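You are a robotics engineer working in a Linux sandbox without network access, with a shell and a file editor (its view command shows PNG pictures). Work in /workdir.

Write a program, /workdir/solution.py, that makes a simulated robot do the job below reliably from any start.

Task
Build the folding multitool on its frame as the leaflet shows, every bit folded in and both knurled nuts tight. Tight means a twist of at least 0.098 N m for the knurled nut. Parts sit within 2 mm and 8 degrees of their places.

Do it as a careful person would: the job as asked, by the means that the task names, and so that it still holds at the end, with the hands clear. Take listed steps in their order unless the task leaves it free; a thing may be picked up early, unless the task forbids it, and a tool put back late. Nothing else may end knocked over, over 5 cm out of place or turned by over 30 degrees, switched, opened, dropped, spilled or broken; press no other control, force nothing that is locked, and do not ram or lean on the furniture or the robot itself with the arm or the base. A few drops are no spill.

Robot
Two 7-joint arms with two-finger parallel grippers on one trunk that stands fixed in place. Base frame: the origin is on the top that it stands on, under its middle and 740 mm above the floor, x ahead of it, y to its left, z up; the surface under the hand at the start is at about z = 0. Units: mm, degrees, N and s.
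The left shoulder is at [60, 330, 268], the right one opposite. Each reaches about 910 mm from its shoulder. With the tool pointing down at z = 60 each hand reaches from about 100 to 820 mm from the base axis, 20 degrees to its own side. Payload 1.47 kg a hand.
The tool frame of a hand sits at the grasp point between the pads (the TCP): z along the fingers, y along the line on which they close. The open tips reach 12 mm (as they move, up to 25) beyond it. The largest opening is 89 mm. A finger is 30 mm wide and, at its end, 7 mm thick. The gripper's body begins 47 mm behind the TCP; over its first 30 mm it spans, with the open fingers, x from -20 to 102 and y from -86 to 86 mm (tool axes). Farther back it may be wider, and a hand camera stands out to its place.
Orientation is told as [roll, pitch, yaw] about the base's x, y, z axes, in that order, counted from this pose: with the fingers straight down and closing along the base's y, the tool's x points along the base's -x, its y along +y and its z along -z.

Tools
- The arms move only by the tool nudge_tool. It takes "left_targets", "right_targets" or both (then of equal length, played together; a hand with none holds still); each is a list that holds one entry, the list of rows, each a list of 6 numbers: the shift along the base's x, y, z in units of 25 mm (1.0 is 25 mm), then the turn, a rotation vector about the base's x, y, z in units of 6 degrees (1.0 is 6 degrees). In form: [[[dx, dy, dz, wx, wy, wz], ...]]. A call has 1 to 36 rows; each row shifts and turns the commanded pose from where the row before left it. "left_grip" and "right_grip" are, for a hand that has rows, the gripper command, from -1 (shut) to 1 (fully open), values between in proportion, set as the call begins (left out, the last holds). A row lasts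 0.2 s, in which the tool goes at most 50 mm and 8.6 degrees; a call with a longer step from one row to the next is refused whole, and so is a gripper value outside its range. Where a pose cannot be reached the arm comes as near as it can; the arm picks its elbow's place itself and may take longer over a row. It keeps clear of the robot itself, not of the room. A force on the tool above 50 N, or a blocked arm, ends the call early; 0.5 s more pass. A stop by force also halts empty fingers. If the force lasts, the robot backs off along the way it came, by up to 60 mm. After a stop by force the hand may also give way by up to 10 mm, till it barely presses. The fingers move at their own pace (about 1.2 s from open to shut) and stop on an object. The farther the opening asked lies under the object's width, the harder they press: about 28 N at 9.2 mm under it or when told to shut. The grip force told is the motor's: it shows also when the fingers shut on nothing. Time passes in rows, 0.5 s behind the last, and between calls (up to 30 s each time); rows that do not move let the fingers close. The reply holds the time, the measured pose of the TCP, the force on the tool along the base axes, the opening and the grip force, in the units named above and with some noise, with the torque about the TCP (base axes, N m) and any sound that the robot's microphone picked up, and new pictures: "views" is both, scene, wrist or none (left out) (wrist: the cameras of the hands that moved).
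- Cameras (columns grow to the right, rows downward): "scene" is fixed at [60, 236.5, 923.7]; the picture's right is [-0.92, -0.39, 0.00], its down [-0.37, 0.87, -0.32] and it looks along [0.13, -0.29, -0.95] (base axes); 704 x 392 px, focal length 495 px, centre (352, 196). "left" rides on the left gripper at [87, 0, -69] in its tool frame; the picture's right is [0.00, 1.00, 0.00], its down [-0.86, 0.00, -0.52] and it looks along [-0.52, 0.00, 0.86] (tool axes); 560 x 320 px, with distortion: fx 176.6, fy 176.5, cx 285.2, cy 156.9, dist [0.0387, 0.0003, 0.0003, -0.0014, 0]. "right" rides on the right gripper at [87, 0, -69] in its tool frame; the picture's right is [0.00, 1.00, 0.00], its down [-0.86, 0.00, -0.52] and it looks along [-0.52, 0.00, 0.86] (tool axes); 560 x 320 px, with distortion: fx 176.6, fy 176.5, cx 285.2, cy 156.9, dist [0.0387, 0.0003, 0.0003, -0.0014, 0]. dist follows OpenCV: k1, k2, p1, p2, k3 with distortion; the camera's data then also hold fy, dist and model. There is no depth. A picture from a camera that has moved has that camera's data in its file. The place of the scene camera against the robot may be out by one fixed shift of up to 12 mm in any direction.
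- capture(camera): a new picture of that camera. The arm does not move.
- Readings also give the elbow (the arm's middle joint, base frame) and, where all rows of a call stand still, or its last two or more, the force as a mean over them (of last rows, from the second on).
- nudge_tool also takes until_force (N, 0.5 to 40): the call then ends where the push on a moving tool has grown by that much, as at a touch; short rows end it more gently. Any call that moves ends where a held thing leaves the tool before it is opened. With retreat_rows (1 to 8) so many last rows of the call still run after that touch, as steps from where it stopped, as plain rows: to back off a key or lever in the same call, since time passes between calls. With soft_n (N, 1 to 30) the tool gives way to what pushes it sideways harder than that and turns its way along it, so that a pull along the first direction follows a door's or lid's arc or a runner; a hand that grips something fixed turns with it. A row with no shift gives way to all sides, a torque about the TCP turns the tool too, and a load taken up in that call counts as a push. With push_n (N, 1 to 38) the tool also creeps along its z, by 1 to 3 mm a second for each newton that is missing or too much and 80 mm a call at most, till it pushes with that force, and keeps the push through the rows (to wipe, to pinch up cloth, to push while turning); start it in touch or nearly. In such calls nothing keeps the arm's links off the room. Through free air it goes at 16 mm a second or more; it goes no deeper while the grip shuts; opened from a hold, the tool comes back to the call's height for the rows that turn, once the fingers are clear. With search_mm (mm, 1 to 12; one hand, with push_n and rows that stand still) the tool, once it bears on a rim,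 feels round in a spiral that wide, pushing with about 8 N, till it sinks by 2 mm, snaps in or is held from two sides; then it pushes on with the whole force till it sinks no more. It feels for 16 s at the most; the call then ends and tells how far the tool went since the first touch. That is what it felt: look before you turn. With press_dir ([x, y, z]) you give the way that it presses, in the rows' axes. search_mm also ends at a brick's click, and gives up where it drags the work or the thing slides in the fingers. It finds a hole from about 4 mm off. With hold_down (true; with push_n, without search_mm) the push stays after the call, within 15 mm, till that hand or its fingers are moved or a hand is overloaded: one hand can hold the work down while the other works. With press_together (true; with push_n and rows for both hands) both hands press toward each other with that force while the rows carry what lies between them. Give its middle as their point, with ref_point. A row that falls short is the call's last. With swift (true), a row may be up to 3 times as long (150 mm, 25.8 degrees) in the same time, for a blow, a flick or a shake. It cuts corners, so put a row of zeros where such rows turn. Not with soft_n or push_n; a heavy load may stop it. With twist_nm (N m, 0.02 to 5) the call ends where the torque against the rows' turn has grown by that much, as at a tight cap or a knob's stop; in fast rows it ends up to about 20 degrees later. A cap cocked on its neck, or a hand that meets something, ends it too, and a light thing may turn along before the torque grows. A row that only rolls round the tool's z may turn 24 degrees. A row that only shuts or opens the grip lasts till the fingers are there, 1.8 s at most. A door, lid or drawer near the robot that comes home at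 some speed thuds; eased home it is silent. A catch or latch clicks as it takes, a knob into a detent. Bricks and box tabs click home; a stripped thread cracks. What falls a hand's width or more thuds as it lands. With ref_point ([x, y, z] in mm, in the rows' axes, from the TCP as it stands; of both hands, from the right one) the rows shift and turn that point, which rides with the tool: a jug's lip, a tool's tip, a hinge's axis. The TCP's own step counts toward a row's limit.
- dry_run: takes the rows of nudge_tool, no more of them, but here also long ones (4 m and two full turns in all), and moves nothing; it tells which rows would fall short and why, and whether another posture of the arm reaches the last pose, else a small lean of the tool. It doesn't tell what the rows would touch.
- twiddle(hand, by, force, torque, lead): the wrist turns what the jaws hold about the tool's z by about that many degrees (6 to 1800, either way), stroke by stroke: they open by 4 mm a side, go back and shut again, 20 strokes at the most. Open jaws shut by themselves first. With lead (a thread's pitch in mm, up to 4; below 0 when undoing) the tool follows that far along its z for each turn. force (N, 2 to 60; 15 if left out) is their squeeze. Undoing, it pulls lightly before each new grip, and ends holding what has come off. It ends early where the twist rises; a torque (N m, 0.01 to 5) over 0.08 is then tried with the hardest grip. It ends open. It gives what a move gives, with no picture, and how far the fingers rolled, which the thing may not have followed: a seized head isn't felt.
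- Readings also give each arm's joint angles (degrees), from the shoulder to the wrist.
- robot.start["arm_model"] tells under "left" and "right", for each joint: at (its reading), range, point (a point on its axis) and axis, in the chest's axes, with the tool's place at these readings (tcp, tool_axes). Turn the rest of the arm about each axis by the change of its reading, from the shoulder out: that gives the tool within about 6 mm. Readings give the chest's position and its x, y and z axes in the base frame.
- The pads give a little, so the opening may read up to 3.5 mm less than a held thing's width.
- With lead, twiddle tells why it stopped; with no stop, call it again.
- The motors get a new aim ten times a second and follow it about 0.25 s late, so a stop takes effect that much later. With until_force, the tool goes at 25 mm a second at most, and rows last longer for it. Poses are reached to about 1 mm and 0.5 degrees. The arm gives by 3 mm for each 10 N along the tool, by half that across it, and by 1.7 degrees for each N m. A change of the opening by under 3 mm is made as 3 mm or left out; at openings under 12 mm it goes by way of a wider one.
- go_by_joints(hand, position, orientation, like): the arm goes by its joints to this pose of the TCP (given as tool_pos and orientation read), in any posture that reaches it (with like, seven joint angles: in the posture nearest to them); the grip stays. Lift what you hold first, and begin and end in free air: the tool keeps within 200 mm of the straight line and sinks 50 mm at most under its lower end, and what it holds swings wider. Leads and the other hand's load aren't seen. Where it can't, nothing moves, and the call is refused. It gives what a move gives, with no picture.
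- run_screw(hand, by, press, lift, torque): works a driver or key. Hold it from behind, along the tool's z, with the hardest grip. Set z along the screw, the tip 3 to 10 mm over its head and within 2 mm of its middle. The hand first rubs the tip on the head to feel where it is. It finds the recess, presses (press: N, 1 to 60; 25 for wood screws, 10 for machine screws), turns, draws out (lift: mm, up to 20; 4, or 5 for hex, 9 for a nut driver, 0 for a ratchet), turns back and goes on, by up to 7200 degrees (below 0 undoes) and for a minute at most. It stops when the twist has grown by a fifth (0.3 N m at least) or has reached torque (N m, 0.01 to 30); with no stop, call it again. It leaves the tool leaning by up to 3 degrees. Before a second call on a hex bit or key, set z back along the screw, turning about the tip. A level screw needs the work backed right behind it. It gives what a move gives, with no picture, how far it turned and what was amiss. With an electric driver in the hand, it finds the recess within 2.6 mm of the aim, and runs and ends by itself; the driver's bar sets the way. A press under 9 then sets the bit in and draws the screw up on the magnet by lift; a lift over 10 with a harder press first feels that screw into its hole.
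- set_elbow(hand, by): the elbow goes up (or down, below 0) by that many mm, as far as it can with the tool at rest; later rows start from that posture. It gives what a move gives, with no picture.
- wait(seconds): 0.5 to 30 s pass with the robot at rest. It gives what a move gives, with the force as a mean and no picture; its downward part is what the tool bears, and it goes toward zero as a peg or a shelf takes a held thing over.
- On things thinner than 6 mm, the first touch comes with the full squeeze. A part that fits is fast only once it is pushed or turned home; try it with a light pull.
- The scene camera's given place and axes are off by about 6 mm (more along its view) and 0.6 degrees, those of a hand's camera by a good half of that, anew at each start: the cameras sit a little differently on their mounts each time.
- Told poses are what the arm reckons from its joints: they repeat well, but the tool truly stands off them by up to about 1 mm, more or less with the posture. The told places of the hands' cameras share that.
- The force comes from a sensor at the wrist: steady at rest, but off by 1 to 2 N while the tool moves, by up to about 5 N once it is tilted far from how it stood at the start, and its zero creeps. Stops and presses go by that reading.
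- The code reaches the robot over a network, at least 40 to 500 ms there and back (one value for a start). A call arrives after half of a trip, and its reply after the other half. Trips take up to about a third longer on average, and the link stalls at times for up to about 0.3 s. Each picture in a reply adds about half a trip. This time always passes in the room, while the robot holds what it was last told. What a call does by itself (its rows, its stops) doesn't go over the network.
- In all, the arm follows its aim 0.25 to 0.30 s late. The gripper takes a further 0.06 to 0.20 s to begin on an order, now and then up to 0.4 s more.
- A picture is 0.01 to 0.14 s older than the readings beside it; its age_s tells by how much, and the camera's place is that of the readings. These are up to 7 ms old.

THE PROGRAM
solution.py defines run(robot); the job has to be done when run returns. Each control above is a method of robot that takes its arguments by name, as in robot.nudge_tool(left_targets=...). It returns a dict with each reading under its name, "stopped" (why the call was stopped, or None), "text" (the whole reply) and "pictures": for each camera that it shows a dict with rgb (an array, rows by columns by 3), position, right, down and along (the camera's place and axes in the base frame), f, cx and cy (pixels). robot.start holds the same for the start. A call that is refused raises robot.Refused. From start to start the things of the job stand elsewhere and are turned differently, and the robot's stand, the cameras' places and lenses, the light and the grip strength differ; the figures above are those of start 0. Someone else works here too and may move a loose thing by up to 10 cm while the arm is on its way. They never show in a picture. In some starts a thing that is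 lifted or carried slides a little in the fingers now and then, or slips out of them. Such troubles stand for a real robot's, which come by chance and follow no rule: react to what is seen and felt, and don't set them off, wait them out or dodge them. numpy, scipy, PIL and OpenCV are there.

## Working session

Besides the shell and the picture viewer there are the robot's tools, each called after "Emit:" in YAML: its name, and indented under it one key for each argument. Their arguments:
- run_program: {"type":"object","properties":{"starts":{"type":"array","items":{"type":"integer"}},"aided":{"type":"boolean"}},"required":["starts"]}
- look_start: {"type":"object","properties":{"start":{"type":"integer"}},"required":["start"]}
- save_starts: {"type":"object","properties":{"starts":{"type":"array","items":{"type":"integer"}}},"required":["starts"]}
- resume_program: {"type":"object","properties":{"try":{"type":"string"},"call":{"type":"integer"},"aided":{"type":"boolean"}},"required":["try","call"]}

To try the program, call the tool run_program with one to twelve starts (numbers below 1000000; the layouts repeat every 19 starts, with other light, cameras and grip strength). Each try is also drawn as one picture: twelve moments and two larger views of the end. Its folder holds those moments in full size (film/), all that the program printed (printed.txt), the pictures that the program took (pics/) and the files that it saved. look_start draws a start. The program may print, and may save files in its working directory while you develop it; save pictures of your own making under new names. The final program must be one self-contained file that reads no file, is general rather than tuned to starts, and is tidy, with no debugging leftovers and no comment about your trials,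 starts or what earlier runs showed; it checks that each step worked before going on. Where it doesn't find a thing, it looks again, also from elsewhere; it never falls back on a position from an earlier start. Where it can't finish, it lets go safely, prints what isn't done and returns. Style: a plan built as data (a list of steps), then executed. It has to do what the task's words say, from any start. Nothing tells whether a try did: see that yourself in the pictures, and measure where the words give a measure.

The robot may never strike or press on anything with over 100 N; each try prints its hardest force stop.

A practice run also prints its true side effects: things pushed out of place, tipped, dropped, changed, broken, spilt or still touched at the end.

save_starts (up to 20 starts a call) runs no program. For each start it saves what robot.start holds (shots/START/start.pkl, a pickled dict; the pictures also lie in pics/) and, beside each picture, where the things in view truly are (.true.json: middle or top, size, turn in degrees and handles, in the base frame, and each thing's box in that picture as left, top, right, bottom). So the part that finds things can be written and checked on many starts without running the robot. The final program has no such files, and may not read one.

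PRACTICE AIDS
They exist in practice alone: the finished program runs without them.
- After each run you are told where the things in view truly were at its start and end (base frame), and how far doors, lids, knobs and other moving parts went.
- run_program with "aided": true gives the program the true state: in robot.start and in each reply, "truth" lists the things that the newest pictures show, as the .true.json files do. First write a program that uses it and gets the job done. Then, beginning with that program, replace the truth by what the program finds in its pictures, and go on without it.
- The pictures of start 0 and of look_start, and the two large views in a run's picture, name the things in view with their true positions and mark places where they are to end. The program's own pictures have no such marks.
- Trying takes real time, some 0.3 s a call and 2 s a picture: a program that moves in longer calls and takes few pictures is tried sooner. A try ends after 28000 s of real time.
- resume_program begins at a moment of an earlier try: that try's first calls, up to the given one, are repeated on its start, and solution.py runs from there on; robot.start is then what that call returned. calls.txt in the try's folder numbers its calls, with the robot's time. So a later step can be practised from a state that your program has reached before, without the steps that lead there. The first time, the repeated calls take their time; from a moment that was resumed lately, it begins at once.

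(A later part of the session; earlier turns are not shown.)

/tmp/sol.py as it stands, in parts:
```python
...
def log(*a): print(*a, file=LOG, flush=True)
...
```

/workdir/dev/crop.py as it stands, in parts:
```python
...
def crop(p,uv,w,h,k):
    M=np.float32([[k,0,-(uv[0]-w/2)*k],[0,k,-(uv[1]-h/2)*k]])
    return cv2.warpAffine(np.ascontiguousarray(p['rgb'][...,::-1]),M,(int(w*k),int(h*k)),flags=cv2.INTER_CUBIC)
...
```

```bash
cd /workdir; cat > dev/t_cyc.py <<'EOF'
import re,glob,sys
rows=[]
for f in sorted(glob.glob('runs/%s_start*/log.txt'%sys.argv[1])):
    cur=None
    for l in open(f):
        if not l.startswith('CYC'): continue
        m=re.match(r'CYC (\S+) (\S+) (\S+) (\w+)(.*?) ?(F-?\d+)?( b-?\d+)?( g-?\d+)? \| (\[.*\]) fz (\S+) \| F (\[.*?\]) at (\[.*?\]) gap (\S+)',l)
        if not m: print(f,l.strip()); continue
        h,dx,dy,ph=m.group(1,2,3,4)
        b=int(m.group(7)[2:]) if m.group(7) else None; g=int(m.group(8)[2:]) if m.group(8) else None
        if ph=='before':
            cur=dict(f=f.split('/')[1],h=h,dx=dx,dy=dy,ph=[]); rows.append(cur); b0,g0=b,g
        nut=eval(m.group(9))
        cur['ph'].append('%s:%s,%s n%s'%(ph[:4],None if None in (b,b0) else b-b0,None if None in (g,g0) else g-g0, [(int(n[1][2]),n[2]) for n in nut]))
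        cur['at']=m.group(12)
for r in sorted(rows,key=lambda r:r['h']): print(r['f'][9:],r['h'],r['dx'],r['dy'],' '.join(r['ph']).replace('[(','').replace(')]','').replace(', ','/').replace('befo:0,0',''),re.sub(r'\s+',' ',r['at']))
EOF
python3 dev/t_cyc.py 063
```

```text
101 -9 -0.7 -0.5  n79/0 on:1,1 n69/0 twid:1,1 n68/0 [ 0. -0.5 -2.4]
101 -9 0.7 0.5  n79/1 on:-1,-1 n69/0 twid:-1,-1 n68/0 [ 0.2 0. -2.6]
104 -9 0.7 0.0  n79/0 on:4,-3 n69/1 twid:4,-3 n68/0 [-0.4 0.3 -1.6]
104 -9 -0.7 -0.5  n79/0 on:-7,1 n69/0 twid:-7,1 n68/0 [-0.5 0. -0.7]
132 -9 -0.7 -0.5  n79/1 on:-4,6 n69/1 twid:-15,11 n68/0 [-0.2 -0. -2.1]
132 -9 0.7 0.0  n78/1 on:1,-22 n69/1 twid:1,-23 n68/0 [-0.6 -0. -1.9]
133 -9 0.7 -0.5  n78/0 on:5,-19 n69/1 twid:4,-19 n68/0 [ 0.4 -0. -1.8]
133 -9 -0.7 0.5  n77/1 on:-5,14 n69/0 twid:-5,12 n68/0 [-0.7 0.1 -2.9]
135 -9 -0.7 0.5  n78/1 on:0,0 n69/0 twid:0,-1 n68/0 [ 0.2 -0.5 -1.9]
135 -9 0.7 0.5  n78/0 on:2,-10 n69/1 twid:1,-10 n68/0 [ 0.2 0.5 -1.7]
136 -9 -0.7 0.5  n78/0 on:1,1 n69/0 twid:0,0 n68/0 [ 0.7 0.1 -1.1]
136 -9 0.7 -0.5  n78/1 on:9,-16 n69/1 twid:9,-16 n68/0 [-0. -0.2 -2.7]
145 -9 0.7 0.5  n78/0 on:1,-2 n69/1 twid:1,-2 n68/0 [ 0.3 -0.1 -1. ]
145 -9 -0.7 0.5  n78/1 on:0,0 n69/0 twid:-1,-1 n68/0 [ 0.2 -0.1 -1.1]
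146 -9 0.7 -0.5  n79/0 on:6,-22 n69/1 twid:5,-22 n68/0 [ 0.2 0.9 -1.5]
146 -9 -0.7 -0.5  n78/0 on:0,-3 n69/0 twid:6,-14 n68/0 [ 0.3 0.8 -2. ]
147 -9 0.7 0.0  n78/0 on:1,-4 n69/0 twid:0,-5 n68/0 [ 0.3 0.3 -2.8]
147 -9 -0.7 -0.5  n79/0 on:0,0 n69/0 twid:-1,-1 n68/0 [-0. 0.4 -1.1]
149 -9 -0.7 0.5  n79/1 on:0,0 n69/0 twid:0,1 n68/0 [-1.1 0.4 -2.4]
149 -9 0.7 0.0  n79/1 on:1,-2 n69/1 twid:1,0 n68/0 [-0.3 0.3 -2.4]
39 -9 -0.7 0.5  n78/0 on:0,0 n69/0 twid:-1,-1 n68/0 [ 0.2 -0.1 -2.1]
39 -9 0.7 0.5  n79/0 on:3,-9 n69/0 twid:2,-9 n68/0 [ 0.8 -0.7 -2.9]
101 0.5 -0.7 0.0  n78/0 hove:0,0 n71/0 drop:0,0 n69/0 twid:0,-1 n68/0 [ 0.4 0.6 -1.7]
101 0.5 0.7 0.0  n79/0 hove:0,0 n72/0 drop:0,0 n69/0 twid:0,0 n68/0 [-0.3 -0.1 -2.1]
104 0.5 -0.7 -0.5  n78/0 hove:0,0 n71/0 drop:0,0 n69/0 twid:0,-1 n68/0 [ 0.2 0. -0.7]
104 0.5 0.7 0.0  n78/0 hove:2,-1 n70/0 drop:2,-1 n69/0 twid:2,0 n68/0 [ 0.4 -0.6 -1.1]
132 0.5 -0.7 0.5  n78/1 hove:0,1 n71/1 drop:0,1 n69/0 twid:0,0 n68/0 [ 0.4 -0.1 -1.4]
132 0.5 0.7 0.0  n79/1 hove:1,-9 n71/1 drop:1,-10 n69/0 twid:1,-9 n68/0 [ 0.1 0.2 -1.9]
133 0.5 -0.7 -0.5  n79/0 hove:0,0 n72/0 drop:0,0 n69/0 twid:-1,0 n68/0 [-0.6 -0.1 -1.6]
133 0.5 0.7 -0.5  n78/1 hove:0,0 n71/1 drop:3,-6 n69/0 twid:3,-7 n68/0 [-0.1 0.4 -3.6]
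135 0.5 -0.7 -0.5  n78/0 hove:0,0 n71/0 drop:-1,0 n69/0 twid:-14,0 n68/0 [ 0.6 0.8 -2.3]
135 0.5 0.7 0.5  n78/0 hove:6,-16 n70/1 drop:7,-15 n69/0 twid:6,-14 n68/0 [-0.5 0.4 -1. ]
136 0.5 -0.7 0.5  n78/1 hove:0,0 n69/0 drop:0,0 n69/0 twid:0,-1 n68/0 [ 0.2 0.7 -1. ]
136 0.5 0.7 0.5  n78/0 hove:2,-15 n70/2 drop:1,-16 n69/0 twid:2,-16 n68/0 [ 0.2 -0.8 -2.7]
145 0.5 0.7 0.0  n79/0 hove:2,-3 n71/0 drop:5,-20 n69/0 twid:5,-20 n68/0 [ 0.4 -1.3 -2.1]
145 0.5 -0.7 -0.5  n78/1 hove:0,0 n70/1 drop:0,0 n69/0 twid:0,-1 n68/0 [ 0.1 0.7 -2.1]
146 0.5 -0.7 0.5  n77/0 hove:0,1 n70/1 drop:0,1 n69/0 twid:0,1 n68/0 [ 0.2 0.7 -1.1]
146 0.5 0.7 0.5  n79/0 hove:-1,0 n71/1 drop:-1,0 n69/0 twid:-2,-1 n68/0 [ 0.7 -0.8 -1.6]
147 0.5 -0.7 0.0  n78/0 hove:0,0 n71/0 drop:0,0 n69/0 twid:-1,-2 n68/0 [ 0.5 -0.6 -2. ]
147 0.5 0.7 0.0  n78/1 hove:0,-1 n70/1 drop:0,-1 n69/0 twid:-1,-2 n68/0 [ 0.7 0.1 -2.2]
149 0.5 -0.7 0.0  n78/0 hove:0,0 n71/0 drop:-1,-2 n69/0 twid:-1,-2 n68/0 [ 0.2 -0.5 -2.7]
149 0.5 0.7 0.5  n78/1 hove:4,0 n71/1 drop:4,0 n69/0 twid:3,0 n68/0 [ 0.3 0.7 -2.3]
39 0.5 -0.7 0.0  n78/1 hove:-3,2 n71/1 drop:-3,3 n69/0 twid:-3,2 n68/0 [-0.4 0.1 -2.1]
39 0.5 0.7 -0.5  n78/1 hove:4,-17 n70/1 drop:4,-18 n69/0 twid:4,-18 n68/0 [-0.3 0.2 -2.5]
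101 1.5 -0.7 0.0  n79/0 hove:0,0 n72/0 drop:0,0 n69/0 twid:0,0 n68/0 [-0.7 -0.2 -3. ]
101 1.5 -0.7 0.0  n77/1 hove:-1,0 n70/0 drop:-1,0 n69/0 twid:-1,0 n68/0 [-0. -0.7 -2.6]
101 1.5 0.7 0.5  n78/0 hove:0,0 n71/0 drop:0,0 n69/0 twid:-1,-1 n68/0 [-0. 1.1 -2.1]
101 1.5 0.7 -0.5  n79/1 hove:0,0 n72/0 drop:-1,-1 n69/0 twid:-1,-1 n68/0 [ 0.4 0.1 -2.3]
104 1.5 0.7 -0.5  n79/1 hove:0,0 n72/1 drop:1,-5 n69/0 twid:1,-5 n68/0 [ 0.9 0.5 -0.5]
104 1.5 -0.7 0.0  n78/1 hove:-12,0 n71/1 drop:-12,1 n69/0 twid:-13,-4 n68/0 [ 0.3 1.5 -0.7]
104 1.5 -0.7 0.0  n79/1 hove:0,0 n72/0 drop:0,0 n69/0 twid:0,0 n68/0 [ 0.7 0.7 -1.2]
104 1.5 0.7 0.5  n79/1 hove:0,0 n72/1 drop:1,0 n69/0 twid:0,0 n68/0 [ 0.2 0.2 -0.8]
132 1.5 -0.7 -0.5  n78/0 hove:0,0 n72/0 drop:0,1 n69/0 twid:0,1 n68/0 [ 0.1 0.2 -1.9]
132 1.5 -0.7 0.5  n79/1 hove:0,0 n72/0 drop:0,0 n69/0 twid:0,-1 n68/0 [ 0.6 -0.3 -2.1]
132 1.5 0.7 0.0  n78/1 hove:0,0 n72/1 drop:1,0 n69/0 twid:1,1 n68/0 [ 0.1 0.4 -2. ]
132 1.5 0.7 0.0  n78/1 hove:0,0 n71/1 drop:7,-2 n69/0 twid:7,-1 n68/0 [ 0. 0.7 -1.4]
133 1.5 0.7 0.5  n78/0 hove:0,0 n72/0 drop:0,0 n69/0 twid:-1,-1 n68/0 [ 0.1 0.7 -2.3]
133 1.5 0.7 -0.5  n79/0 hove:0,0 n73/0 drop:0,0 n69/0 twid:1,0 n68/0 [ 0.1 -0.1 -2.3]
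133 1.5 -0.7 -0.5  n79/0 hove:0,0 n72/0 drop:-1,1 n69/0 twid:-1,1 n68/0 [ 0. 0.1 -2.4]
133 1.5 -0.7 0.0  n78/0 hove:0,0 n71/1 drop:-2,6 n69/0 twid:-2,6 n68/0 [ 0.2 -0.4 -2.5]
135 1.5 0.7 0.5  n78/0 hove:0,0 n72/1 drop:4,-3 n69/0 twid:3,-5 n68/0 [ 1.1 1. -0.7]
135 1.5 -0.7 0.5  n79/1 hove:0,0 n72/1 drop:0,1 n69/0 twid:-1,3 n68/0 [ 0.1 -0.1 -2.1]
135 1.5 -0.7 0.0  n78/1 hove:0,0 n72/1 drop:0,0 n69/0 twid:0,-1 n68/0 [-0.3 0.4 -1.9]
135 1.5 0.7 0.0  n79/1 hove:0,1 n71/1 drop:1,1 n69/0 twid:0,2 n68/0 [ 0.4 -0.1 -1.9]
136 1.5 0.7 -0.5  n78/0 hove:10,-2 n71/0 drop:10,-2 n69/0 twid:9,-2 n68/0 [ 0.4 0.2 -2.4]
136 1.5 0.7 0.5  n78/1 hove:0,0 n73/1 drop:1,0 n69/0 twid:1,-1 n68/0 [-0.2 -1.1 -2. ]
136 1.5 -0.7 0.0  n79/0 hove:0,0 n73/0 drop:0,0 n69/0 twid:0,0 n68/0 [-0.1 0.7 -2. ]
136 1.5 -0.7 0.0  n79/1 hove:0,0 n72/1 drop:0,0 n69/0 twid:0,-1 n68/0 [ 0.3 0.3 -1.8]
145 1.5 0.7 0.5  n78/0 hove:0,0 n72/0 drop:2,0 n69/0 twid:1,0 n68/0 [-0.1 0.5 -2.3]
145 1.5 -0.7 0.5  n78/0 hove:0,0 n72/0 drop:0,0 n69/0 twid:-1,-1 n68/0 [-0.3 0.5 -2.5]
145 1.5 -0.7 0.5  n78/1 hove:0,0 n72/1 drop:0,0 n69/0 twid:-1,-1 n68/0 [ 0. 0.6 -2.1]
145 1.5 0.7 0.0  n79/0 hove:0,0 n73/0 drop:3,-4 n69/0 twid:3,-4 n68/0 [-0.6 -0.9 -2.6]
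146 1.5 0.7 0.0  n79/1 hove:0,0 n72/0 drop:0,0 n69/0 twid:-1,-1 n68/0 [ 0.6 -0.7 -2.4]
146 1.5 0.7 -0.5  n78/1 hove:0,0 n72/0 drop:0,-4 n69/0 twid:0,-5 n68/0 [ 0.6 -0.1 -2.5]
146 1.5 -0.7 0.0  n78/0 hove:0,0 n72/0 drop:-1,3 n69/0 twid:0,4 n68/0 [-0.7 -0.6 -1.6]
146 1.5 -0.7 -0.5  n79/0 hove:0,0 n72/1 drop:-1,-2 n69/0 twid:0,-4 n68/0 [ 0.2 1.3 -1.2]
147 1.5 0.7 -0.5  n78/0 hove:0,0 n71/0 drop:0,0 n69/0 twid:0,0 n68/0 [ 0.7 0.5 -2.9]
147 1.5 -0.7 -0.5  n77/1 hove:-2,5 n70/1 drop:-2,5 n69/0 twid:-2,5 n68/0 [-0.6 -0.1 -1.9]
147 1.5 0.7 -0.5  n78/1 hove:0,0 n72/0 drop:12,-56 n69/0 twid:12,-56 n68/0 [ 0.3 0.4 -2.6]
147 1.5 -0.7 0.0  n79/0 hove:0,0 n73/0 drop:0,0 n69/0 twid:-1,-1 n68/0 [ 0.6 -0. -1. ]
149 1.5 -0.7 0.5  n79/0 hove:0,0 n71/0 drop:0,0 n69/0 twid:-1,-1 n68/0 [ 0.2 0.2 -2.8]
149 1.5 0.7 0.5  n78/0 hove:1,-4 n71/0 drop:1,-4 n69/0 twid:0,-5 n68/0 [ 0.6 1.1 -2.3]
149 1.5 0.7 0.5  n79/1 hove:0,0 n72/1 drop:1,-3 n69/0 twid:0,-4 n68/0 [ 0.2 0. -1.9]
149 1.5 -0.7 0.0  n78/1 hove:0,0 n72/1 drop:0,0 n69/0 twid:0,-1 n68/0 [ 0.3 0. -2.6]
39 1.5 0.7 0.0  n79/0 hove:0,0 n72/0 drop:2,-12 n69/0 twid:1,-13 n68/0 [ 0.6 1.1 -1.2]
39 1.5 0.7 -0.5  n79/1 hove:0,0 n73/1 drop:1,-3 n69/0 twid:0,-4 n68/0 [-0.1 0.2 -2.6]
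39 1.5 -0.7 0.5  n78/0 hove:6,24 n70/1 drop:7,24 n69/0 twid:6,23 n68/0 [-1. -0.2 -2.3]
39 1.5 -0.7 -0.5  n78/0 hove:0,0 n72/0 drop:0,0 n69/0 twid:-1,-1 n68/0 [ 0.4 -0.1 -1.5]
101 3.0 -0.7 0.0  n80/1 hove:0,0 n74/1 drop:0,0 n69/0 twid:0,1 n68/0 [-0.9 0.4 -2.8]
101 3.0 0.7 -0.5  n78/0 hove:0,0 n73/0 drop:0,-1 n69/0 twid:0,-2 n68/0 [ 0.4 -0.1 -2. ]
104 3.0 -0.7 0.5  n78/1 hove:0,0 n74/1 drop:-2,-2 n69/0 twid:-3,-3 n68/0 [-0.2 -0.1 -0.7]
104 3.0 0.7 0.5  n79/1 hove:0,0 n73/1 drop:-2,0 n69/0 twid:-3,0 n68/0 [ 0.4 -0.5 -1.7]
132 3.0 -0.7 -0.5  n78/0 hove:0,0 n73/0 drop:0,1 n69/0 twid:0,1 n68/0 [-0.1 1.1 -1.5]
132 3.0 0.7 0.0  n78/1 hove:0,0 n73/1 drop:0,0 n69/0 twid:-1,-3 n68/0 [-0.2 -0.7 -2.5]
133 3.0 -0.7 0.0  n78/0 hove:0,0 n74/0 drop:-1,-1 n69/0 twid:-1,-1 n68/0 [ 0.2 0.4 -1.9]
133 3.0 0.7 0.0  n78/0 hove:0,0 n73/0 drop:0,-1 n69/0 twid:0,-2 n68/0 [-0. -0.6 -2. ]
135 3.0 -0.7 0.5  n78/1 hove:0,0 n74/1 drop:1,-1 n69/0 twid:0,-1 n68/0 [ 0.4 1.1 -1.1]
135 3.0 0.7 0.0  n79/0 hove:0,0 n74/0 drop:1,-1 n69/0 twid:1,0 n68/0 [ 0.3 0.8 -2.2]
136 3.0 0.7 0.0  n78/0 hove:0,0 n73/0 drop:2,-22 n69/0 twid:2,-22 n68/0 [ 0. 0.1 -1.2]
136 3.0 -0.7 0.0  n79/0 hove:0,0 n74/1 drop:-4,9 n69/0 twid:-4,7 n68/0 [-0.5 0.5 -2.5]
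145 3.0 -0.7 0.0  n79/0 hove:0,0 n73/0 drop:0,0 n69/0 twid:-1,-1 n68/0 [ 0.3 -0.4 -1.5]
145 3.0 0.7 0.5  n78/0 hove:0,0 n74/0 drop:1,-1 n69/0 twid:1,-2 n68/0 [-0.4 0. -1.6]
146 3.0 0.7 0.0  n79/0 hove:0,0 n74/1 drop:1,-1 n69/0 twid:0,-2 n68/0 [-1.3 0.1 -2. ]
146 3.0 -0.7 0.0  n78/1 hove:0,0 n73/1 drop:0,0 n69/0 twid:-1,-1 n68/0 [-0.1 -0.4 -2.5]
147 3.0 -0.7 0.5  n79/1 hove:0,0 n74/1 drop:0,0 n69/0 twid:-1,0 n68/0 [-0.6 0.2 -3. ]
147 3.0 0.7 0.5  n79/1 hove:0,0 n73/0 drop:1,-2 n69/0 twid:1,-3 n68/0 [-0.7 -0.4 -1.8]
149 3.0 0.7 0.5  n77/1 hove:0,0 n71/1 drop:2,-10 n69/0 twid:2,-11 n68/0 [ 0. -0. -1.9]
149 3.0 -0.7 0.0  n78/0 hove:0,0 n73/1 drop:0,0 n69/0 twid:-1,-1 n68/0 [ 0.9 -0.2 -2.4]
39 3.0 0.7 0.0  n79/0 hove:0,0 n73/0 drop:0,0 n69/0 twid:-1,-1 n68/0 [ 3.1 0.8 -2.1]
39 3.0 -0.7 0.0  n79/1 hove:0,0 n73/1 drop:0,0 n69/0 twid:-1,-1 n68/0 [ 0.2 -0.2 -2.5]
```

```bash
cd /workdir; ls runs/063_start133/pics | tail -30; grep -c . runs/063_start133/log.txt; grep -n "CYC\|UNDO" runs/063_start133/log.txt | head -12; cat dev/debug.py | head -80
```

```text
544_left.json
544_left.png
548_left.json
548_left.png
550_left.json
550_left.png
554_left.json
554_left.png
568_left.json
568_left.png
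574_left.json
574_left.png
582_left.json
582_left.png
584_left.json
584_left.png
587_left.json
587_left.png
602_left.json
602_left.png
608_left.json
608_left.png
614_left.json
614_left.png
616_left.json
616_left.png
620_left.json
620_left.png
634_left.json
634_left.png
553
272:CYC 3.0 -0.7 0.0 before F0 b1 g0 | [(-73.0, [260.0, 31.0, 78.0], 0)] fz 45.0 | F [ 0.   0.  -0.4] at [-0.8 -0.5  7.7] gap 15.3
276:CYC 3.0 -0.7 0.0 hover F0 b1 g0 | [(-73.0, [259.0, 31.0, 74.0], 0)] fz 45.0 | F [-0.  -0.1 -0.5] at [-0.9 -0.4  3.4] gap 15.3
278:CYC 3.0 -0.7 0.0 dropped F0 b0 g-1 | [(-78.0, [260.0, 32.0, 69.0], 0)] fz 45.0 | F [ 0.1 -0.3 -0.1] at [-0.7 -0.2  2.9] gap 22.5
281:CYC 3.0 -0.7 0.0 twiddled  F0 b0 g-1 | [(-78.0, [260.0, 32.0, 68.0], 0)] fz 45.0 | F [ 0.2 -0.  -0.1] at [ 0.2  0.4 -1.9] gap 24.3
295:UNDO 2 45.0 45.0
300:CYC 1.5 0.7 0.5 before F0 b1 g0 | [(71.0, [261.0, 32.0, 78.0], 0)] fz 45.0 | F [ 0.   0.  -0.1] at [1.2 0.7 7. ] gap 15.3
304:CYC 1.5 0.7 0.5 hover F0 b1 g0 | [(71.0, [261.0, 32.0, 72.0], 0)] fz 45.0 | F [ 0.3 -0.3 -0.1] at [0.8 0.4 1.4] gap 15.3
306:CYC 1.5 0.7 0.5 dropped F1 b1 g0 | [(67.0, [260.0, 32.0, 69.0], 0)] fz 45.0 | F [ 0.3 -0.3 -0. ] at [0.8 0.4 1.4] gap 22.5
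309:CYC 1.5 0.7 0.5 twiddled  F0 b0 g-1 | [(68.0, [260.0, 32.0, 68.0], 0)] fz 45.0 | F [ 0.2  0.4 -0.1] at [ 0.1  0.7 -2.3] gap 24.3
323:UNDO 2 45.0 45.0
328:CYC -9 0.7 -0.5 before F0 b1 g-1 | [(-142.0, [261.0, 32.0, 78.0], 0)] fz 45.0 | F [ 0.   0.  -0.4] at [ 0.6 -0.4  7.2] gap 15.6
331:CYC -9 0.7 -0.5 on F0 b6 g-20 | [(-142.0, [261.0, 32.0, 69.0], 1)] fz 45.0 | F [-0.7  0.   0. ] at [ 0.4 -0.4 -2.2] gap 15.6


# ======================= practice-only tracing
import pickle, time, traceback
LOG = open('log.txt', 'w')
np.set_printoptions(precision=2, suppress=True, linewidth=200)
STATE = {'n': 0, 'reply': {}, 'truth': [], 'calls': 0}
def log(*a): print(*a, file=LOG, flush=True)
def hook(owner, name):
    def deco(f):
        old = getattr(owner, name) if not isinstance(owner, dict) else owner[name]
        new = lambda *a, **k: f(old, *a, **k)
        new.__name__ = name
        owner.__setitem__(name, new) if isinstance(owner, dict) else setattr(owner, name, new)
    return deco
def fr(f): return '%s y%.1f t%.1f' % (f.origin, f.yaw, f.tilt)
def true_near(name, p):
    c = [t for t in STATE['truth'] if name.split()[0] in t['name']]
    if not c: return ''
    t = min(c, key=lambda t: apart(t['centre'], p)); return 'TRUE %s y%s t%s' % (t['centre'], t['yaw'], t['tilt'])
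def held_truth(h):
    c = [t for t in STATE['truth'] if h.load.kind.name.split()[0] in t['name']]
    if not c: return ''
    mid = h.load.frame.outer([26.5 * ('bit' in h.load.kind.name), 0, -h.load.shape.thick / 2])
    t = min(c, key=lambda t: apart(t['centre'], h.pose.outer(mid))); return 'TRUEDIFF %s t%s' % ((h.pose.inner(t['centre']) - mid).round(1), t['tilt'])
@hook(Job, 'feel_height')
def _(old, j, *a):
    z = old(j, *a); log('FELT', z); return z
@hook(Hand, 'read')
def _(old, h, reply, aim=None):
    st = old(h, reply, aim); n = h.name; STATE['reply'] = reply
    snd = [x for x in reply.get('text', '').split('\n') if 'sound' in x or 'hear' in x or 'rolled' in x]
    log('   ', n[0], 't%.0f' % reply['t'], h.pose.origin.round(1), '%.1f' % h.pose.spin, h.pose.lean[:2].round(1), 'F', reply[n + '_wrist_force'], 'M', reply[n + '_moment'], 'g', h.gap, reply[n + '_grip_force'], 'E', [round(x) for x in reply[n + '_elbow']], 'J', [round(x) for x in reply[n + '_joint angles']], (st or '')[:90], *snd)
    return st
@hook(Hand, 'hindrance')
def _(old, h, *poses):
    text = old(h, *poses)
    if text: log('  NOREACH', h.name, len(poses), poses[-1].origin.round(), round(poses[-1].spin), poses[-1].lean.round(), text[:260].replace('\n', ' '))
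    return text
@hook(Hand, 'look')
def _(old, h):
    cap = h.robot.capture; got = {}
    class R:
        def capture(self, **k): got.update(cap(**k)); return got
    robot, h.robot = h.robot, R()
    try: v = old(h)
    finally: h.robot = robot
    STATE['n'] += 1; v.n = STATE['n']; STATE['truth'] = got.get('truth', [])
    b = STATE['job'].bench
    pickle.dump(dict(picture=got['pictures'][h.name], told=(v.told.origin, v.told.axes), mount=h.mount, colour=h.board_colour, pose=(h.pose.origin, h.pose.spin, h.pose.lean), gap=h.gap, truth=STATE['truth'], hand=h.name,
                     holder=b.holder and (b.holder.origin, b.holder.yaw), load=h.load and (h.load.kind.name, h.load.frame.origin, h.load.frame.axes)), open('v%03d.pkl' % v.n, 'wb'))
    log('  view', v.n)
    return v
@hook(Job, '__init__')
def _(old, j, robot): STATE['job'] = j; old(j, robot)
@hook(Job, 'calibrate_camera')
def _(old, j, h): old(j, h); log('CAL', h.name, h.mount, fr(j.bench.holder))
@hook(Bench, 'take_stock')
def _(old, b, views, kinds):
    old(b, views, kinds); log('STOCK', [(t.kind.name[:4], round(float(t.score), 2), *map(int, t.frame.origin[:2])) for t in b.loose if t.kind in kinds])
@hook(Bench, 'measure')
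def _(old, b, thing, views):
    ok = old(b, thing, views); log('MEAS', thing.kind.name, thing.kind.shapes.index(thing.shape), ok, '%.2f' % thing.score, fr(thing.frame), [v.n for v in views], true_near(thing.kind.name, thing.frame.origin)); return ok
@hook(Job, 'choose_grasp')
def _(old, j, *a):
    g = old(j, *a); log('GRASP', g.hand.name, g.pose.origin, '%.0f lean %.0f' % (g.pose.spin, g.pose.lean @ heading(g.pose.spin + 90)), 'gap', g.gap, 'cost %.1f' % g.cost, g.proper); return g
@hook(Job, 'sight_post')
def _(old, j, h, side, yaw):
    p, v = old(j, h, side, yaw); log('POST', side, p, 'off', (p - j.bench.post(side))[:2], 'merit %.2f' % POST.merit(Frame.level(p, 0), [v])[0], v.n); return p, v
@hook(Job, 'lower_onto_post')
def _(old, j, h, *a):
    p = old(j, h, *a); log('ON', h.load.kind.name, 'miss', h.pose.origin - p[0].origin); return p
@hook(Job, 'let_go')
def _(old, j, h):
    h.load and log('LETGO', h.load.kind.name, 'foot %.1f' % h.pose.carrying(h.load.frame).outer(-h.load.shape.thick * UP)[2], 'F', STATE['reply'][h.name + '_wrist_force']); old(j, h)
@hook(Job, 'check_seat')
def _(old, j, h, v):
    e = h.pose.carrying(h.load.frame); f0 = h.load.frame
    try: s = old(j, h, v)
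    except Trouble: log('SEAT slid', v.n, held_truth(h)); raise
```

```bash
cd /workdir; cat src/20_view.py; sed -n 1,200p src/30_shape.py
```

```text
# ---------------------------------------------------------------- pictures

BOARD_COLOUR = np.array([96, 110, 100], np.float32)


def sample(image, pixels, method=cv2.INTER_LINEAR):
    pixels = np.asarray(pixels, np.float32)
    grid = pixels if pixels.ndim == 3 else pixels[None]
    values = cv2.remap(image, grid[..., 0], grid[..., 1], method)
    return values if pixels.ndim == 3 else values[0]


def camera_frame(picture):
    axes = np.array([picture[key] for key in ('right', 'down', 'along')], float).T
    return Frame(picture['position'], Rotation.from_matrix(axes).as_matrix())


class View:
    """One picture with the camera that took it. The mount corrects the camera's told place."""

    def __init__(self, picture, told, mount, board_colour=None, finger_corners=None):
        self.rgb = np.asarray(picture['rgb'], np.float32)
        self.told, self.camera = told, told.moved(mount)
        self.focal = np.array([picture['f'], picture.get('fy', picture['f'])])
        self.centre = np.array([picture['cx'], picture['cy']])
        self.lens = np.zeros(5) if picture.get('dist') is None else picture['dist']
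        self.fingers = None if finger_corners is None else self.project(finger_corners)
        self.board_colour = self.greenest_colour() if board_colour is None else board_colour
        smooth = cv2.GaussianBlur(self.rgb, (0, 0), 0.6)
        self.du = cv2.Scharr(smooth, -1, 1, 0) / 32
        self.dv = cv2.Scharr(smooth, -1, 0, 1) / 32
        uu, vv, uv = ((a * b).sum(2) for a, b in ((self.du, self.du), (self.dv, self.dv), (self.du, self.dv)))
        grain = np.sqrt(np.percentile(uu + vv, 40)) + 0.7
        self.sway = np.dstack([uu - vv, 2 * uv]) / (uu + vv + (2.5 * grain) ** 2)[..., None]
        self.tints = {}

    def greenest_colour(self):
        """The colour of the green board, as this camera renders it."""
        pixels = self.project(lattice(np.arange(80, 460, 4), np.arange(-350, 350, 4)).reshape(-1, 3))
        colours = sample(cv2.blur(self.rgb, (5, 5)), pixels[self.shows(pixels)]) + 1
        warmth = np.log(colours[:, 0] / colours[:, 1])
        return np.median(colours[warmth <= np.percentile(warmth, 10) + 0.1], 0)

    @cached_property
    def hsv(self):
        balanced = cv2.GaussianBlur(self.rgb, (0, 0), 0.7) * (BOARD_COLOUR / self.board_colour)
        return cv2.split(cv2.cvtColor(balanced.astype(np.float32), cv2.COLOR_RGB2HSV))

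    @cached_property
    def contrast(self):
        """How much brighter each pixel is than its surroundings, in blue, where board and table are alike."""
        blue = self.rgb[..., 2]
        return np.log((cv2.GaussianBlur(blue, (0, 0), 0.7) + 5) / (cv2.medianBlur(blue.astype(np.uint8), 61) + 5.0))

    def tinted(self, tint):
        if tint not in self.tints:
            self.tints[tint] = tint(self).astype(np.float32)
        return self.tints[tint]

    def project(self, points):
        local = self.camera.inner(points)
        depth = np.maximum(local[..., 2], 1.0)
        x, y = local[..., 0] / depth, local[..., 1] / depth
        k1, k2, p1, p2, k3 = self.lens
        r = np.minimum(x * x + y * y, 9.0)
        gain = 1 + r * (k1 + r * (k2 + r * k3))
        bent = np.stack([x * gain + 2 * p1 * x * y + p2 * (r + 2 * x * x),
                         y * gain + 2 * p2 * x * y + p1 * (r + 2 * y * y)], -1)
        return np.where((local[..., 2:] > 1) & (r[..., None] < 4), self.centre + self.focal * bent, -999.0)

    def shows(self, pixels):
        """Which pixels lie in the picture and are not covered by the fingers."""
        shown = ((pixels > 3) & (pixels < np.array(self.rgb.shape[1::-1]) - 4)).all(-1)
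        if self.fingers is not None:
            u, v = pixels[..., 0], pixels[..., 1]
            between = (u > self.fingers[:, 0].min() + 2) & (u < self.fingers[:, 0].max() - 2) & (v < 280)
            shown &= between | (v < self.fingers[:, 1].min() - 3)
        return shown

    def edges(self, points, tangents):
        """Pixels and normals of edge points."""
        pixels = self.project(points)
        along = self.project(points + 0.1 * tangents) - pixels
        along /= np.maximum(np.linalg.norm(along, axis=-1, keepdims=True), 1e-9)
        return pixels, along[..., ::-1] * [1, -1]

    def agreement(self, pixels, normals):
        """Per edge point: 1 where the picture has an edge that runs the same way, about 0 in clutter."""
        sway = sample(self.sway, pixels)
        return sway[..., 0] * (normals[..., 0] ** 2 - normals[..., 1] ** 2) + sway[..., 1] * 2 * normals.prod(-1)

    def mean(self, values, pixels):
        """The mean over the pixels that are shown; less, if most of them are not."""
        shown = self.shows(pixels)
        return (values * shown).sum(-1) / np.maximum(shown.sum(-1), 0.5 * shown.shape[-1])

    def snap(self, pixels, normals, reach):
        """The picture's edges next to edge points, and the trust in each."""
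        steps = np.arange(-reach - 0.5, reach + 0.6, 0.25)
        line = pixels[:, None] + steps[:, None] * normals[:, None]
        du, dv = (sample(image, line, cv2.INTER_CUBIC) for image in (self.du, self.dv))
        slope = np.linalg.norm(du * normals[:, None, :1] + dv * normals[:, None, 1:], axis=2)
        before, middle, after = slope[:, :-4], slope[:, 2:-2], slope[:, 4:]
        crest = (middle >= slope[:, 1:-3]) & (middle >= slope[:, 3:-1])
        merit = crest * middle * np.exp(-(steps[2:-2] / reach) ** 2)
        best = np.arange(len(pixels)), merit.argmax(1)
        bend = np.minimum(before[best] - 2 * middle[best] + after[best], -1e-6)
        offset = steps[2:-2][best[1]] + np.clip(0.25 * (before[best] - after[best]) / bend, -0.3, 0.3)
        found = pixels + offset[:, None] * normals
        trust = (merit[best] > 0) * self.shows(pixels) * np.clip(self.agreement(found, normals), 0, 1)
        return found, trust


def ramp(values, low, high):
    return np.clip((values - low) / (high - low), 0, 1)


def coloured(hue, spread, saturation):
    def tint(view):
        return np.exp(-(wrap(view.hsv[0] - hue) / spread) ** 4) * ramp(view.hsv[1], saturation - 0.08, saturation + 0.08)
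    return tint


def wooden(view):
    """The holder's wood, with the slot in which the frame lies filled in."""
    return cv2.morphologyEx(coloured(35, 28, 0.22)(view).astype(np.float32), cv2.MORPH_CLOSE, np.ones((19, 19)))


def steely(view):
    return ramp(view.contrast, 0.08, 0.4) * ramp(view.hsv[1], 0.32, 0.2)


def blackish(view):
    greenish = ramp(abs(wrap(view.hsv[0] - 140)), 70, 40) * ramp(view.hsv[1], 0.05, 0.12)
    return ramp(view.contrast, 0.0, -0.35) * ramp(view.hsv[1], 0.35, 0.22) * (1 - 0.7 * greenish)


# ---------------------------------------------------------------- what the things look like

def arc(x, radius, height, start=0.0, end=360.0, z=0.0):
    """A round wall, as points on its top edge, outward normals and heights. A hole has a negative radius."""
    count = max(4, int(abs(radius) * np.radians(end - start) / 0.8))
    rays = np.array([heading(start + (end - start) * (i + 0.5) / count) for i in range(count)])
    return [x, 0, z] + abs(radius) * rays, np.sign(radius) * rays, np.full(count, float(height))


def wall(a, b, height, z=0.0, spacing=1.0):
    """A straight wall whose outside is on the right on the way from a to b."""
    a, b = lifted(a, z), lifted(b, z)
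    count = max(2, int(apart(a, b) / spacing))
    points = a + np.outer((np.arange(count) + 0.5) / count, b - a)
    return points, np.tile(np.cross(b - a, UP) / apart(a, b), (count, 1)), np.full(count, float(height))


def flanks(start, end, half, height, z=0.0, spacing=1.0):
    return wall((start, -half), (end, -half), height, z, spacing), wall((end, half), (start, half), height, z, spacing)


class Shape:
    """A thing's look, in its own frame: the origin is on its top face and x runs along it.

    The strokes (from x, to x, half width) cover the patch that has its tint; the walls make its outline.
    The period is the turn after which it looks the same, 0 if it is round. The waist, where it is gripped,
    lies that far under the top, and up is the way that has to point up when it is fitted.
    """

    def __init__(self, tint, strokes, walls, thick, period, waist=None, up=UP):
        self.tint, self.strokes, self.thick, self.period = tint, strokes, thick, period
        self.waist, self.up = waist or thick / 2, np.array(up, float)
        self.points, self.normals, self.heights = (np.concatenate(column) for column in zip(*walls))
        self.extent = max(max(-a, b) + half for a, b, half in strokes) + 8
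        self.cell = max(1.5, self.extent / 25)
        self.cells = int(self.extent / self.cell)
        points = disc(self.extent, 1.5 * self.cell)
        inside, *sides = self.stencil(points)
        self.inside, self.around = points[inside], points[np.any(sides, 0)]

    def stencil(self, points):
        """Which points lie on the tinted patch, and which just beyond each of its ends and sides."""
        x, y = points[..., 0], points[..., 1]
        beyond = np.min([np.hypot(x - x.clip(a, b), y) - half for a, b, half in self.strokes], 0)
        band = (beyond > 3) & (beyond < 8)
        past = x - x.clip(self.strokes[0][0], self.strokes[-1][1])
        return beyond < 0, *(band & side for side in (past > abs(y), -past > abs(y), y >= abs(past), -y >= abs(past)))

    def contour(self, frame, view):
        """Points and tangents of the outline in a view: of a wall that faces the camera, its foot."""
        facing = ((frame.inner(view.camera.origin) - self.points) * self.normals).sum(1) > 0
        points = self.points - np.outer(facing * self.heights, UP)
        return frame.outer(points), np.cross(UP, self.normals) @ frame.axes.T

    def merit(self, frame, views, shifts=np.zeros((1, 3))):
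        """How well outline and tint suit the views, from 0 to 1, for each shift. Glare may hide the tint in a view."""
        outlines, tints = [], []
        for view in views:
            points, tangents = self.contour(frame, view)
            pixels, normals = view.edges(points + shifts[:, None], tangents)
            outlines.append(view.mean(view.agreement(pixels, normals), pixels))
            patches = (view.project(frame.outer(patch) + shifts[:, None]) for patch in (self.inside, self.around))
            inside, around = (view.mean(sample(view.tinted(self.tint), pixels), pixels) for pixels in patches)
            tints.append(inside - around)
        return (2 * np.mean(outlines, 0) + np.max(tints, 0)) / 3

    def search(self, frames, shifts, views):
        """The best of all frames, each with each shift."""
        merits = np.array([self.merit(frame, views, shifts) for frame in frames])
        frame, shift = np.unravel_index(merits.argmax(), merits.shape)
        return Frame(frames[frame].origin + shifts[shift], frames[frame].axes)

    def fit(self, frame, views, free=(0, 1, 5)):
        """The frame, changed in the free ones of its three shifts and three turns, that suits the edges best."""
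        free = list(free)
        local = [(view, frame.inner(points), tangents @ frame.axes)
                 for view in views for points, tangents in [self.contour(frame, view)]]

        def placed(values):
            by = np.zeros(6)
            by[free] = values
            return frame.moved(by)

        def contours(values):
            trial = placed(values)
            return [(view, trial.outer(points), tangents @ trial.axes.T) for view, points, tangents in local]

        return placed(adjust(contours, np.zeros(len(free)), np.array([3, 3, 3, 10, 10, 10.0])[free]))

    @cached_property
    def templates(self):
        """The stencil on a grid, for every tenth degree of yaw: the yaws and weights (yaw, region, cell)."""
        near = self.cell * np.arange(-self.cells, self.cells + 1)
        yaws = np.arange(0, max(self.period, 1), 10)
        masks = np.float32([self.stencil(lattice(near, near).reshape(-1, 3) @ turn(UP * yaw)) for yaw in yaws])
        return yaws, masks / masks.sum(2, keepdims=True)

    def spot(self, view, centre, reach, allowed=None):
        """The places round the centre, at its height, where the tint has this shape: (score, frame), best first."""
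        span = np.arange(-reach - self.extent, reach + self.extent, self.cell)
        grid = centre + lattice(span, span)
        pixels = view.project(grid)
        valid = view.shows(pixels)
        if allowed:
            valid[valid] = allowed(grid[valid])
        plan = sample(view.tinted(self.tint), pixels) * valid
        size = self.strokes[0][2] / self.cell
        blobs = cv2.GaussianBlur(plan, (0, 0), 0.7 * size) - cv2.GaussianBlur(plan, (0, 0), 1.8 * size)
        blobs *= apart(grid, centre) < reach
        at = np.nonzero(blobs > max(0.03, np.sort(blobs, None)[-4000:][0]))
        yaws, weights = self.templates
        window = (2 * self.cells + 1,) * 2
        inside, around = (sliding_window_view(np.pad(image, self.cells), window)[at].reshape(-1, weights.shape[2])
                          for image in (plan, plan + np.float32(0.3) * ~valid))
        scores = inside @ weights[:, 0].T - np.max([around @ weights[:, side].T for side in range(1, 5)], 0)
        places, best, spots = grid[at], scores.max(1), []
        while len(spots) < 8 and best.max(initial=0) > 0.15:
            i = best.argmax()
            spots.append((float(best[i]), Frame.level(places[i], yaws[scores[i].argmax()])))
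            best[apart(places, places[i]) < 11] = 0
        return spots


class Roller(Shape):
    """A round thing that lies on its side. The profile lists (x, radius) along its axis."""

    def __init__(self, tint, profile):
        self.profile = np.array(profile, float)
        (start, radius), end = profile[0], profile[-1][0]
        walls = [*flanks(start, end, radius, radius, -radius), *flanks(start, end, 0.1, 0)]
        super().__init__(tint, [((start + end) / 2,) * 2 + (0.8 * radius,)], walls, 2 * radius, 360, up=(1, 0, 0))

    def contour(self, frame, view):
        eye = frame.inner(view.camera.origin) + self.waist * UP
        toward, axis = eye * [0, 1, 1] / np.linalg.norm(eye[1:]), np.array([1.0, 0.0, 0.0])
        across = np.cross(axis, toward)
        points, tangents = [], []
        for (x, radius), outward in ((self.profile[0], -1), (self.profile[-1], 1)):
            facing = outward * (eye[0] - x) > 0
            for angle in np.radians(np.arange(-84, 270 if facing else 90, 12)):
                points.append(x * axis + radius * (np.cos(angle) * toward + np.sin(angle) * across))
                tangents.append(np.cos(angle) * across - np.sin(angle) * toward)
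        for a, b, side in ((a, b, side) for a, b in zip(self.profile, self.profile[1:]) for side in (-1, 1)):
            for x, radius in np.linspace(a, b, int(2 * (b[0] - a[0])))[1:-1]:
                points.append(x * axis + side * radius * across)
                tangents.append((b[0] - a[0]) * axis + side * (b[1] - a[1]) * across)
        return frame.outer(np.array(points) - self.waist * UP), np.array(tangents) @ frame.axes.T


def adjust(contours, start, spread, reaches=(2.0, 1.5, 1.0, 1.0)):
    """Fit parameters so that contours(parameters), a list of (view, points, tangents), lie on the pictures' edges."""
    values = np.array(start, float)
    for reach in reaches:
        marks = []
        for view, points, tangents in contours(values):
            pixels, normals = view.edges(points, tangents)
            marks.append((normals, *view.snap(pixels, normals, reach)))

        def misses(trial):
            parts = [((view.project(points) - found) * normals).sum(1).clip(-9, 9) * trust
                     for (view, points, _), (normals, found, trust) in zip(contours(trial), marks)]
            return np.concatenate(parts + [0.3 * (trial - start) / spread])

        values = least_squares(misses, values, loss='soft_l1', f_scale=0.2 * reach, max_nfev=8).x
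    return values


def bit_shape(tint):
    walls = [arc(0, 6.9, 5, 35, 325), arc(0, -2.7, 0), *flanks(8, 21, 3.3, 5), wall((22, -3), (22, 3), 0),
             *flanks(25, 59, 1.7, 0, -2.5, 2)]
    return Shape(tint, [(0, 0, 7), (0, 19, 3.3)], walls, 5.0, 360)


BOARD_TOP, PEG_TOP, HOLDER_TOP, POST_TOP = 9.0, 21.0, 29.0, 65.0
POST_OFFSET = 37.0
BEVEL = 1.4  # the holder's outline shows this far under its top
BOARD_SIDES = (-280.0, 280.0), (-160.0, 110.0)  # in the holder's frame: x to the left, y toward the robot

HOLDER = Shape(wooden, [(-42, 42, 20)],
               [*flanks(-58.4, 58.4, 19.85, 0, -BEVEL, 2), wall((59.9, -18.3), (59.9, 18.3), 0, -BEVEL),
                wall((-59.9, 18.3), (-59.9, -18.3), 0, -BEVEL)], 20.0, 180)
POST = Shape(steely, [(0, 0, 2)], [arc(0, 1.6, 0), arc(0, 2.5, 0, z=-0.9)], 36.0, 0)
BITS = {'blue': bit_shape(coloured(221, 25, 0.35)), 'green': bit_shape(coloured(135, 28, 0.38)),
        'red': bit_shape(coloured(0, 12, 0.4)), 'purple': bit_shape(coloured(277, 25, 0.28)),
        'orange': bit_shape(coloured(21, 9, 0.58))}
SPACER = Shape(coloured(42, 11, 0.5), [(0, 0, 6)], [arc(0, 6, 5), arc(0, -2.7, 0)], 5.0, 0)
PLATE = Shape(blackish, [(-37, 37, 8)],
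              [*flanks(-37, 37, 7.6, 3, spacing=2), arc(37, 7.6, 3, -90, 90), arc(-37, 7.6, 3, 90, 270),
               arc(37, -2.7, 0), arc(-37, -2.7, 0)], 4.0, 180)
NUT = Shape(steely, [(0, 0, 7)], [arc(0, 5.2, 0), arc(0, 7.9, 6.8, z=-3.7)], 10.5, 0, 7.1)
NUT_UPSIDE_DOWN = Shape(steely, [(0, 0, 7)], [arc(0, 7.9, 0), arc(0, -2.4, 0)], 10.5, 0, 3.4, -UP)
NUT_ON_ITS_SIDE = Roller(steely, [(-4.6, 7.9), (4.6, 7.9), (5.9, 5.2)])
SPACER_ON_ITS_SIDE = Roller(SPACER.tint, [(-2.5, 6), (2.5, 6)])


def nut_shape(frames, views):
    """How a nut lies, from the best frame for each shape. Only its cap is even, and on its side it is not round from above."""
    face, dips = frames[NUT_UPSIDE_DOWN], []
```

```bash
cd /workdir; python3 - <<'EOF'
from PIL import Image
import glob
ims=[]
for r,ns in (('063_start133',(574,582,584,587)),('063_start39',None),('063_start146',None)):
    fs=sorted(glob.glob(f'runs/{r}/pics/*.png'),key=lambda f:int(f.split('/')[-1].split('_')[0]))
    if ns: fs=[f for f in fs if int(f.split('/')[-1].split('_')[0]) in ns]
    else: fs=fs[-5:-1]
    for f in fs:
        im=Image.open(f).convert('RGB').crop((235,130,335,260)).resize((400,520),Image.BICUBIC); ims.append(im)
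M=Image.new('RGB',(1600,1560))
for i,im in enumerate(ims): M.paste(im,(400*(i%4),520*(i//4)))
M.save('/tmp/m.png')
EOF
```

```text
(no output)
```

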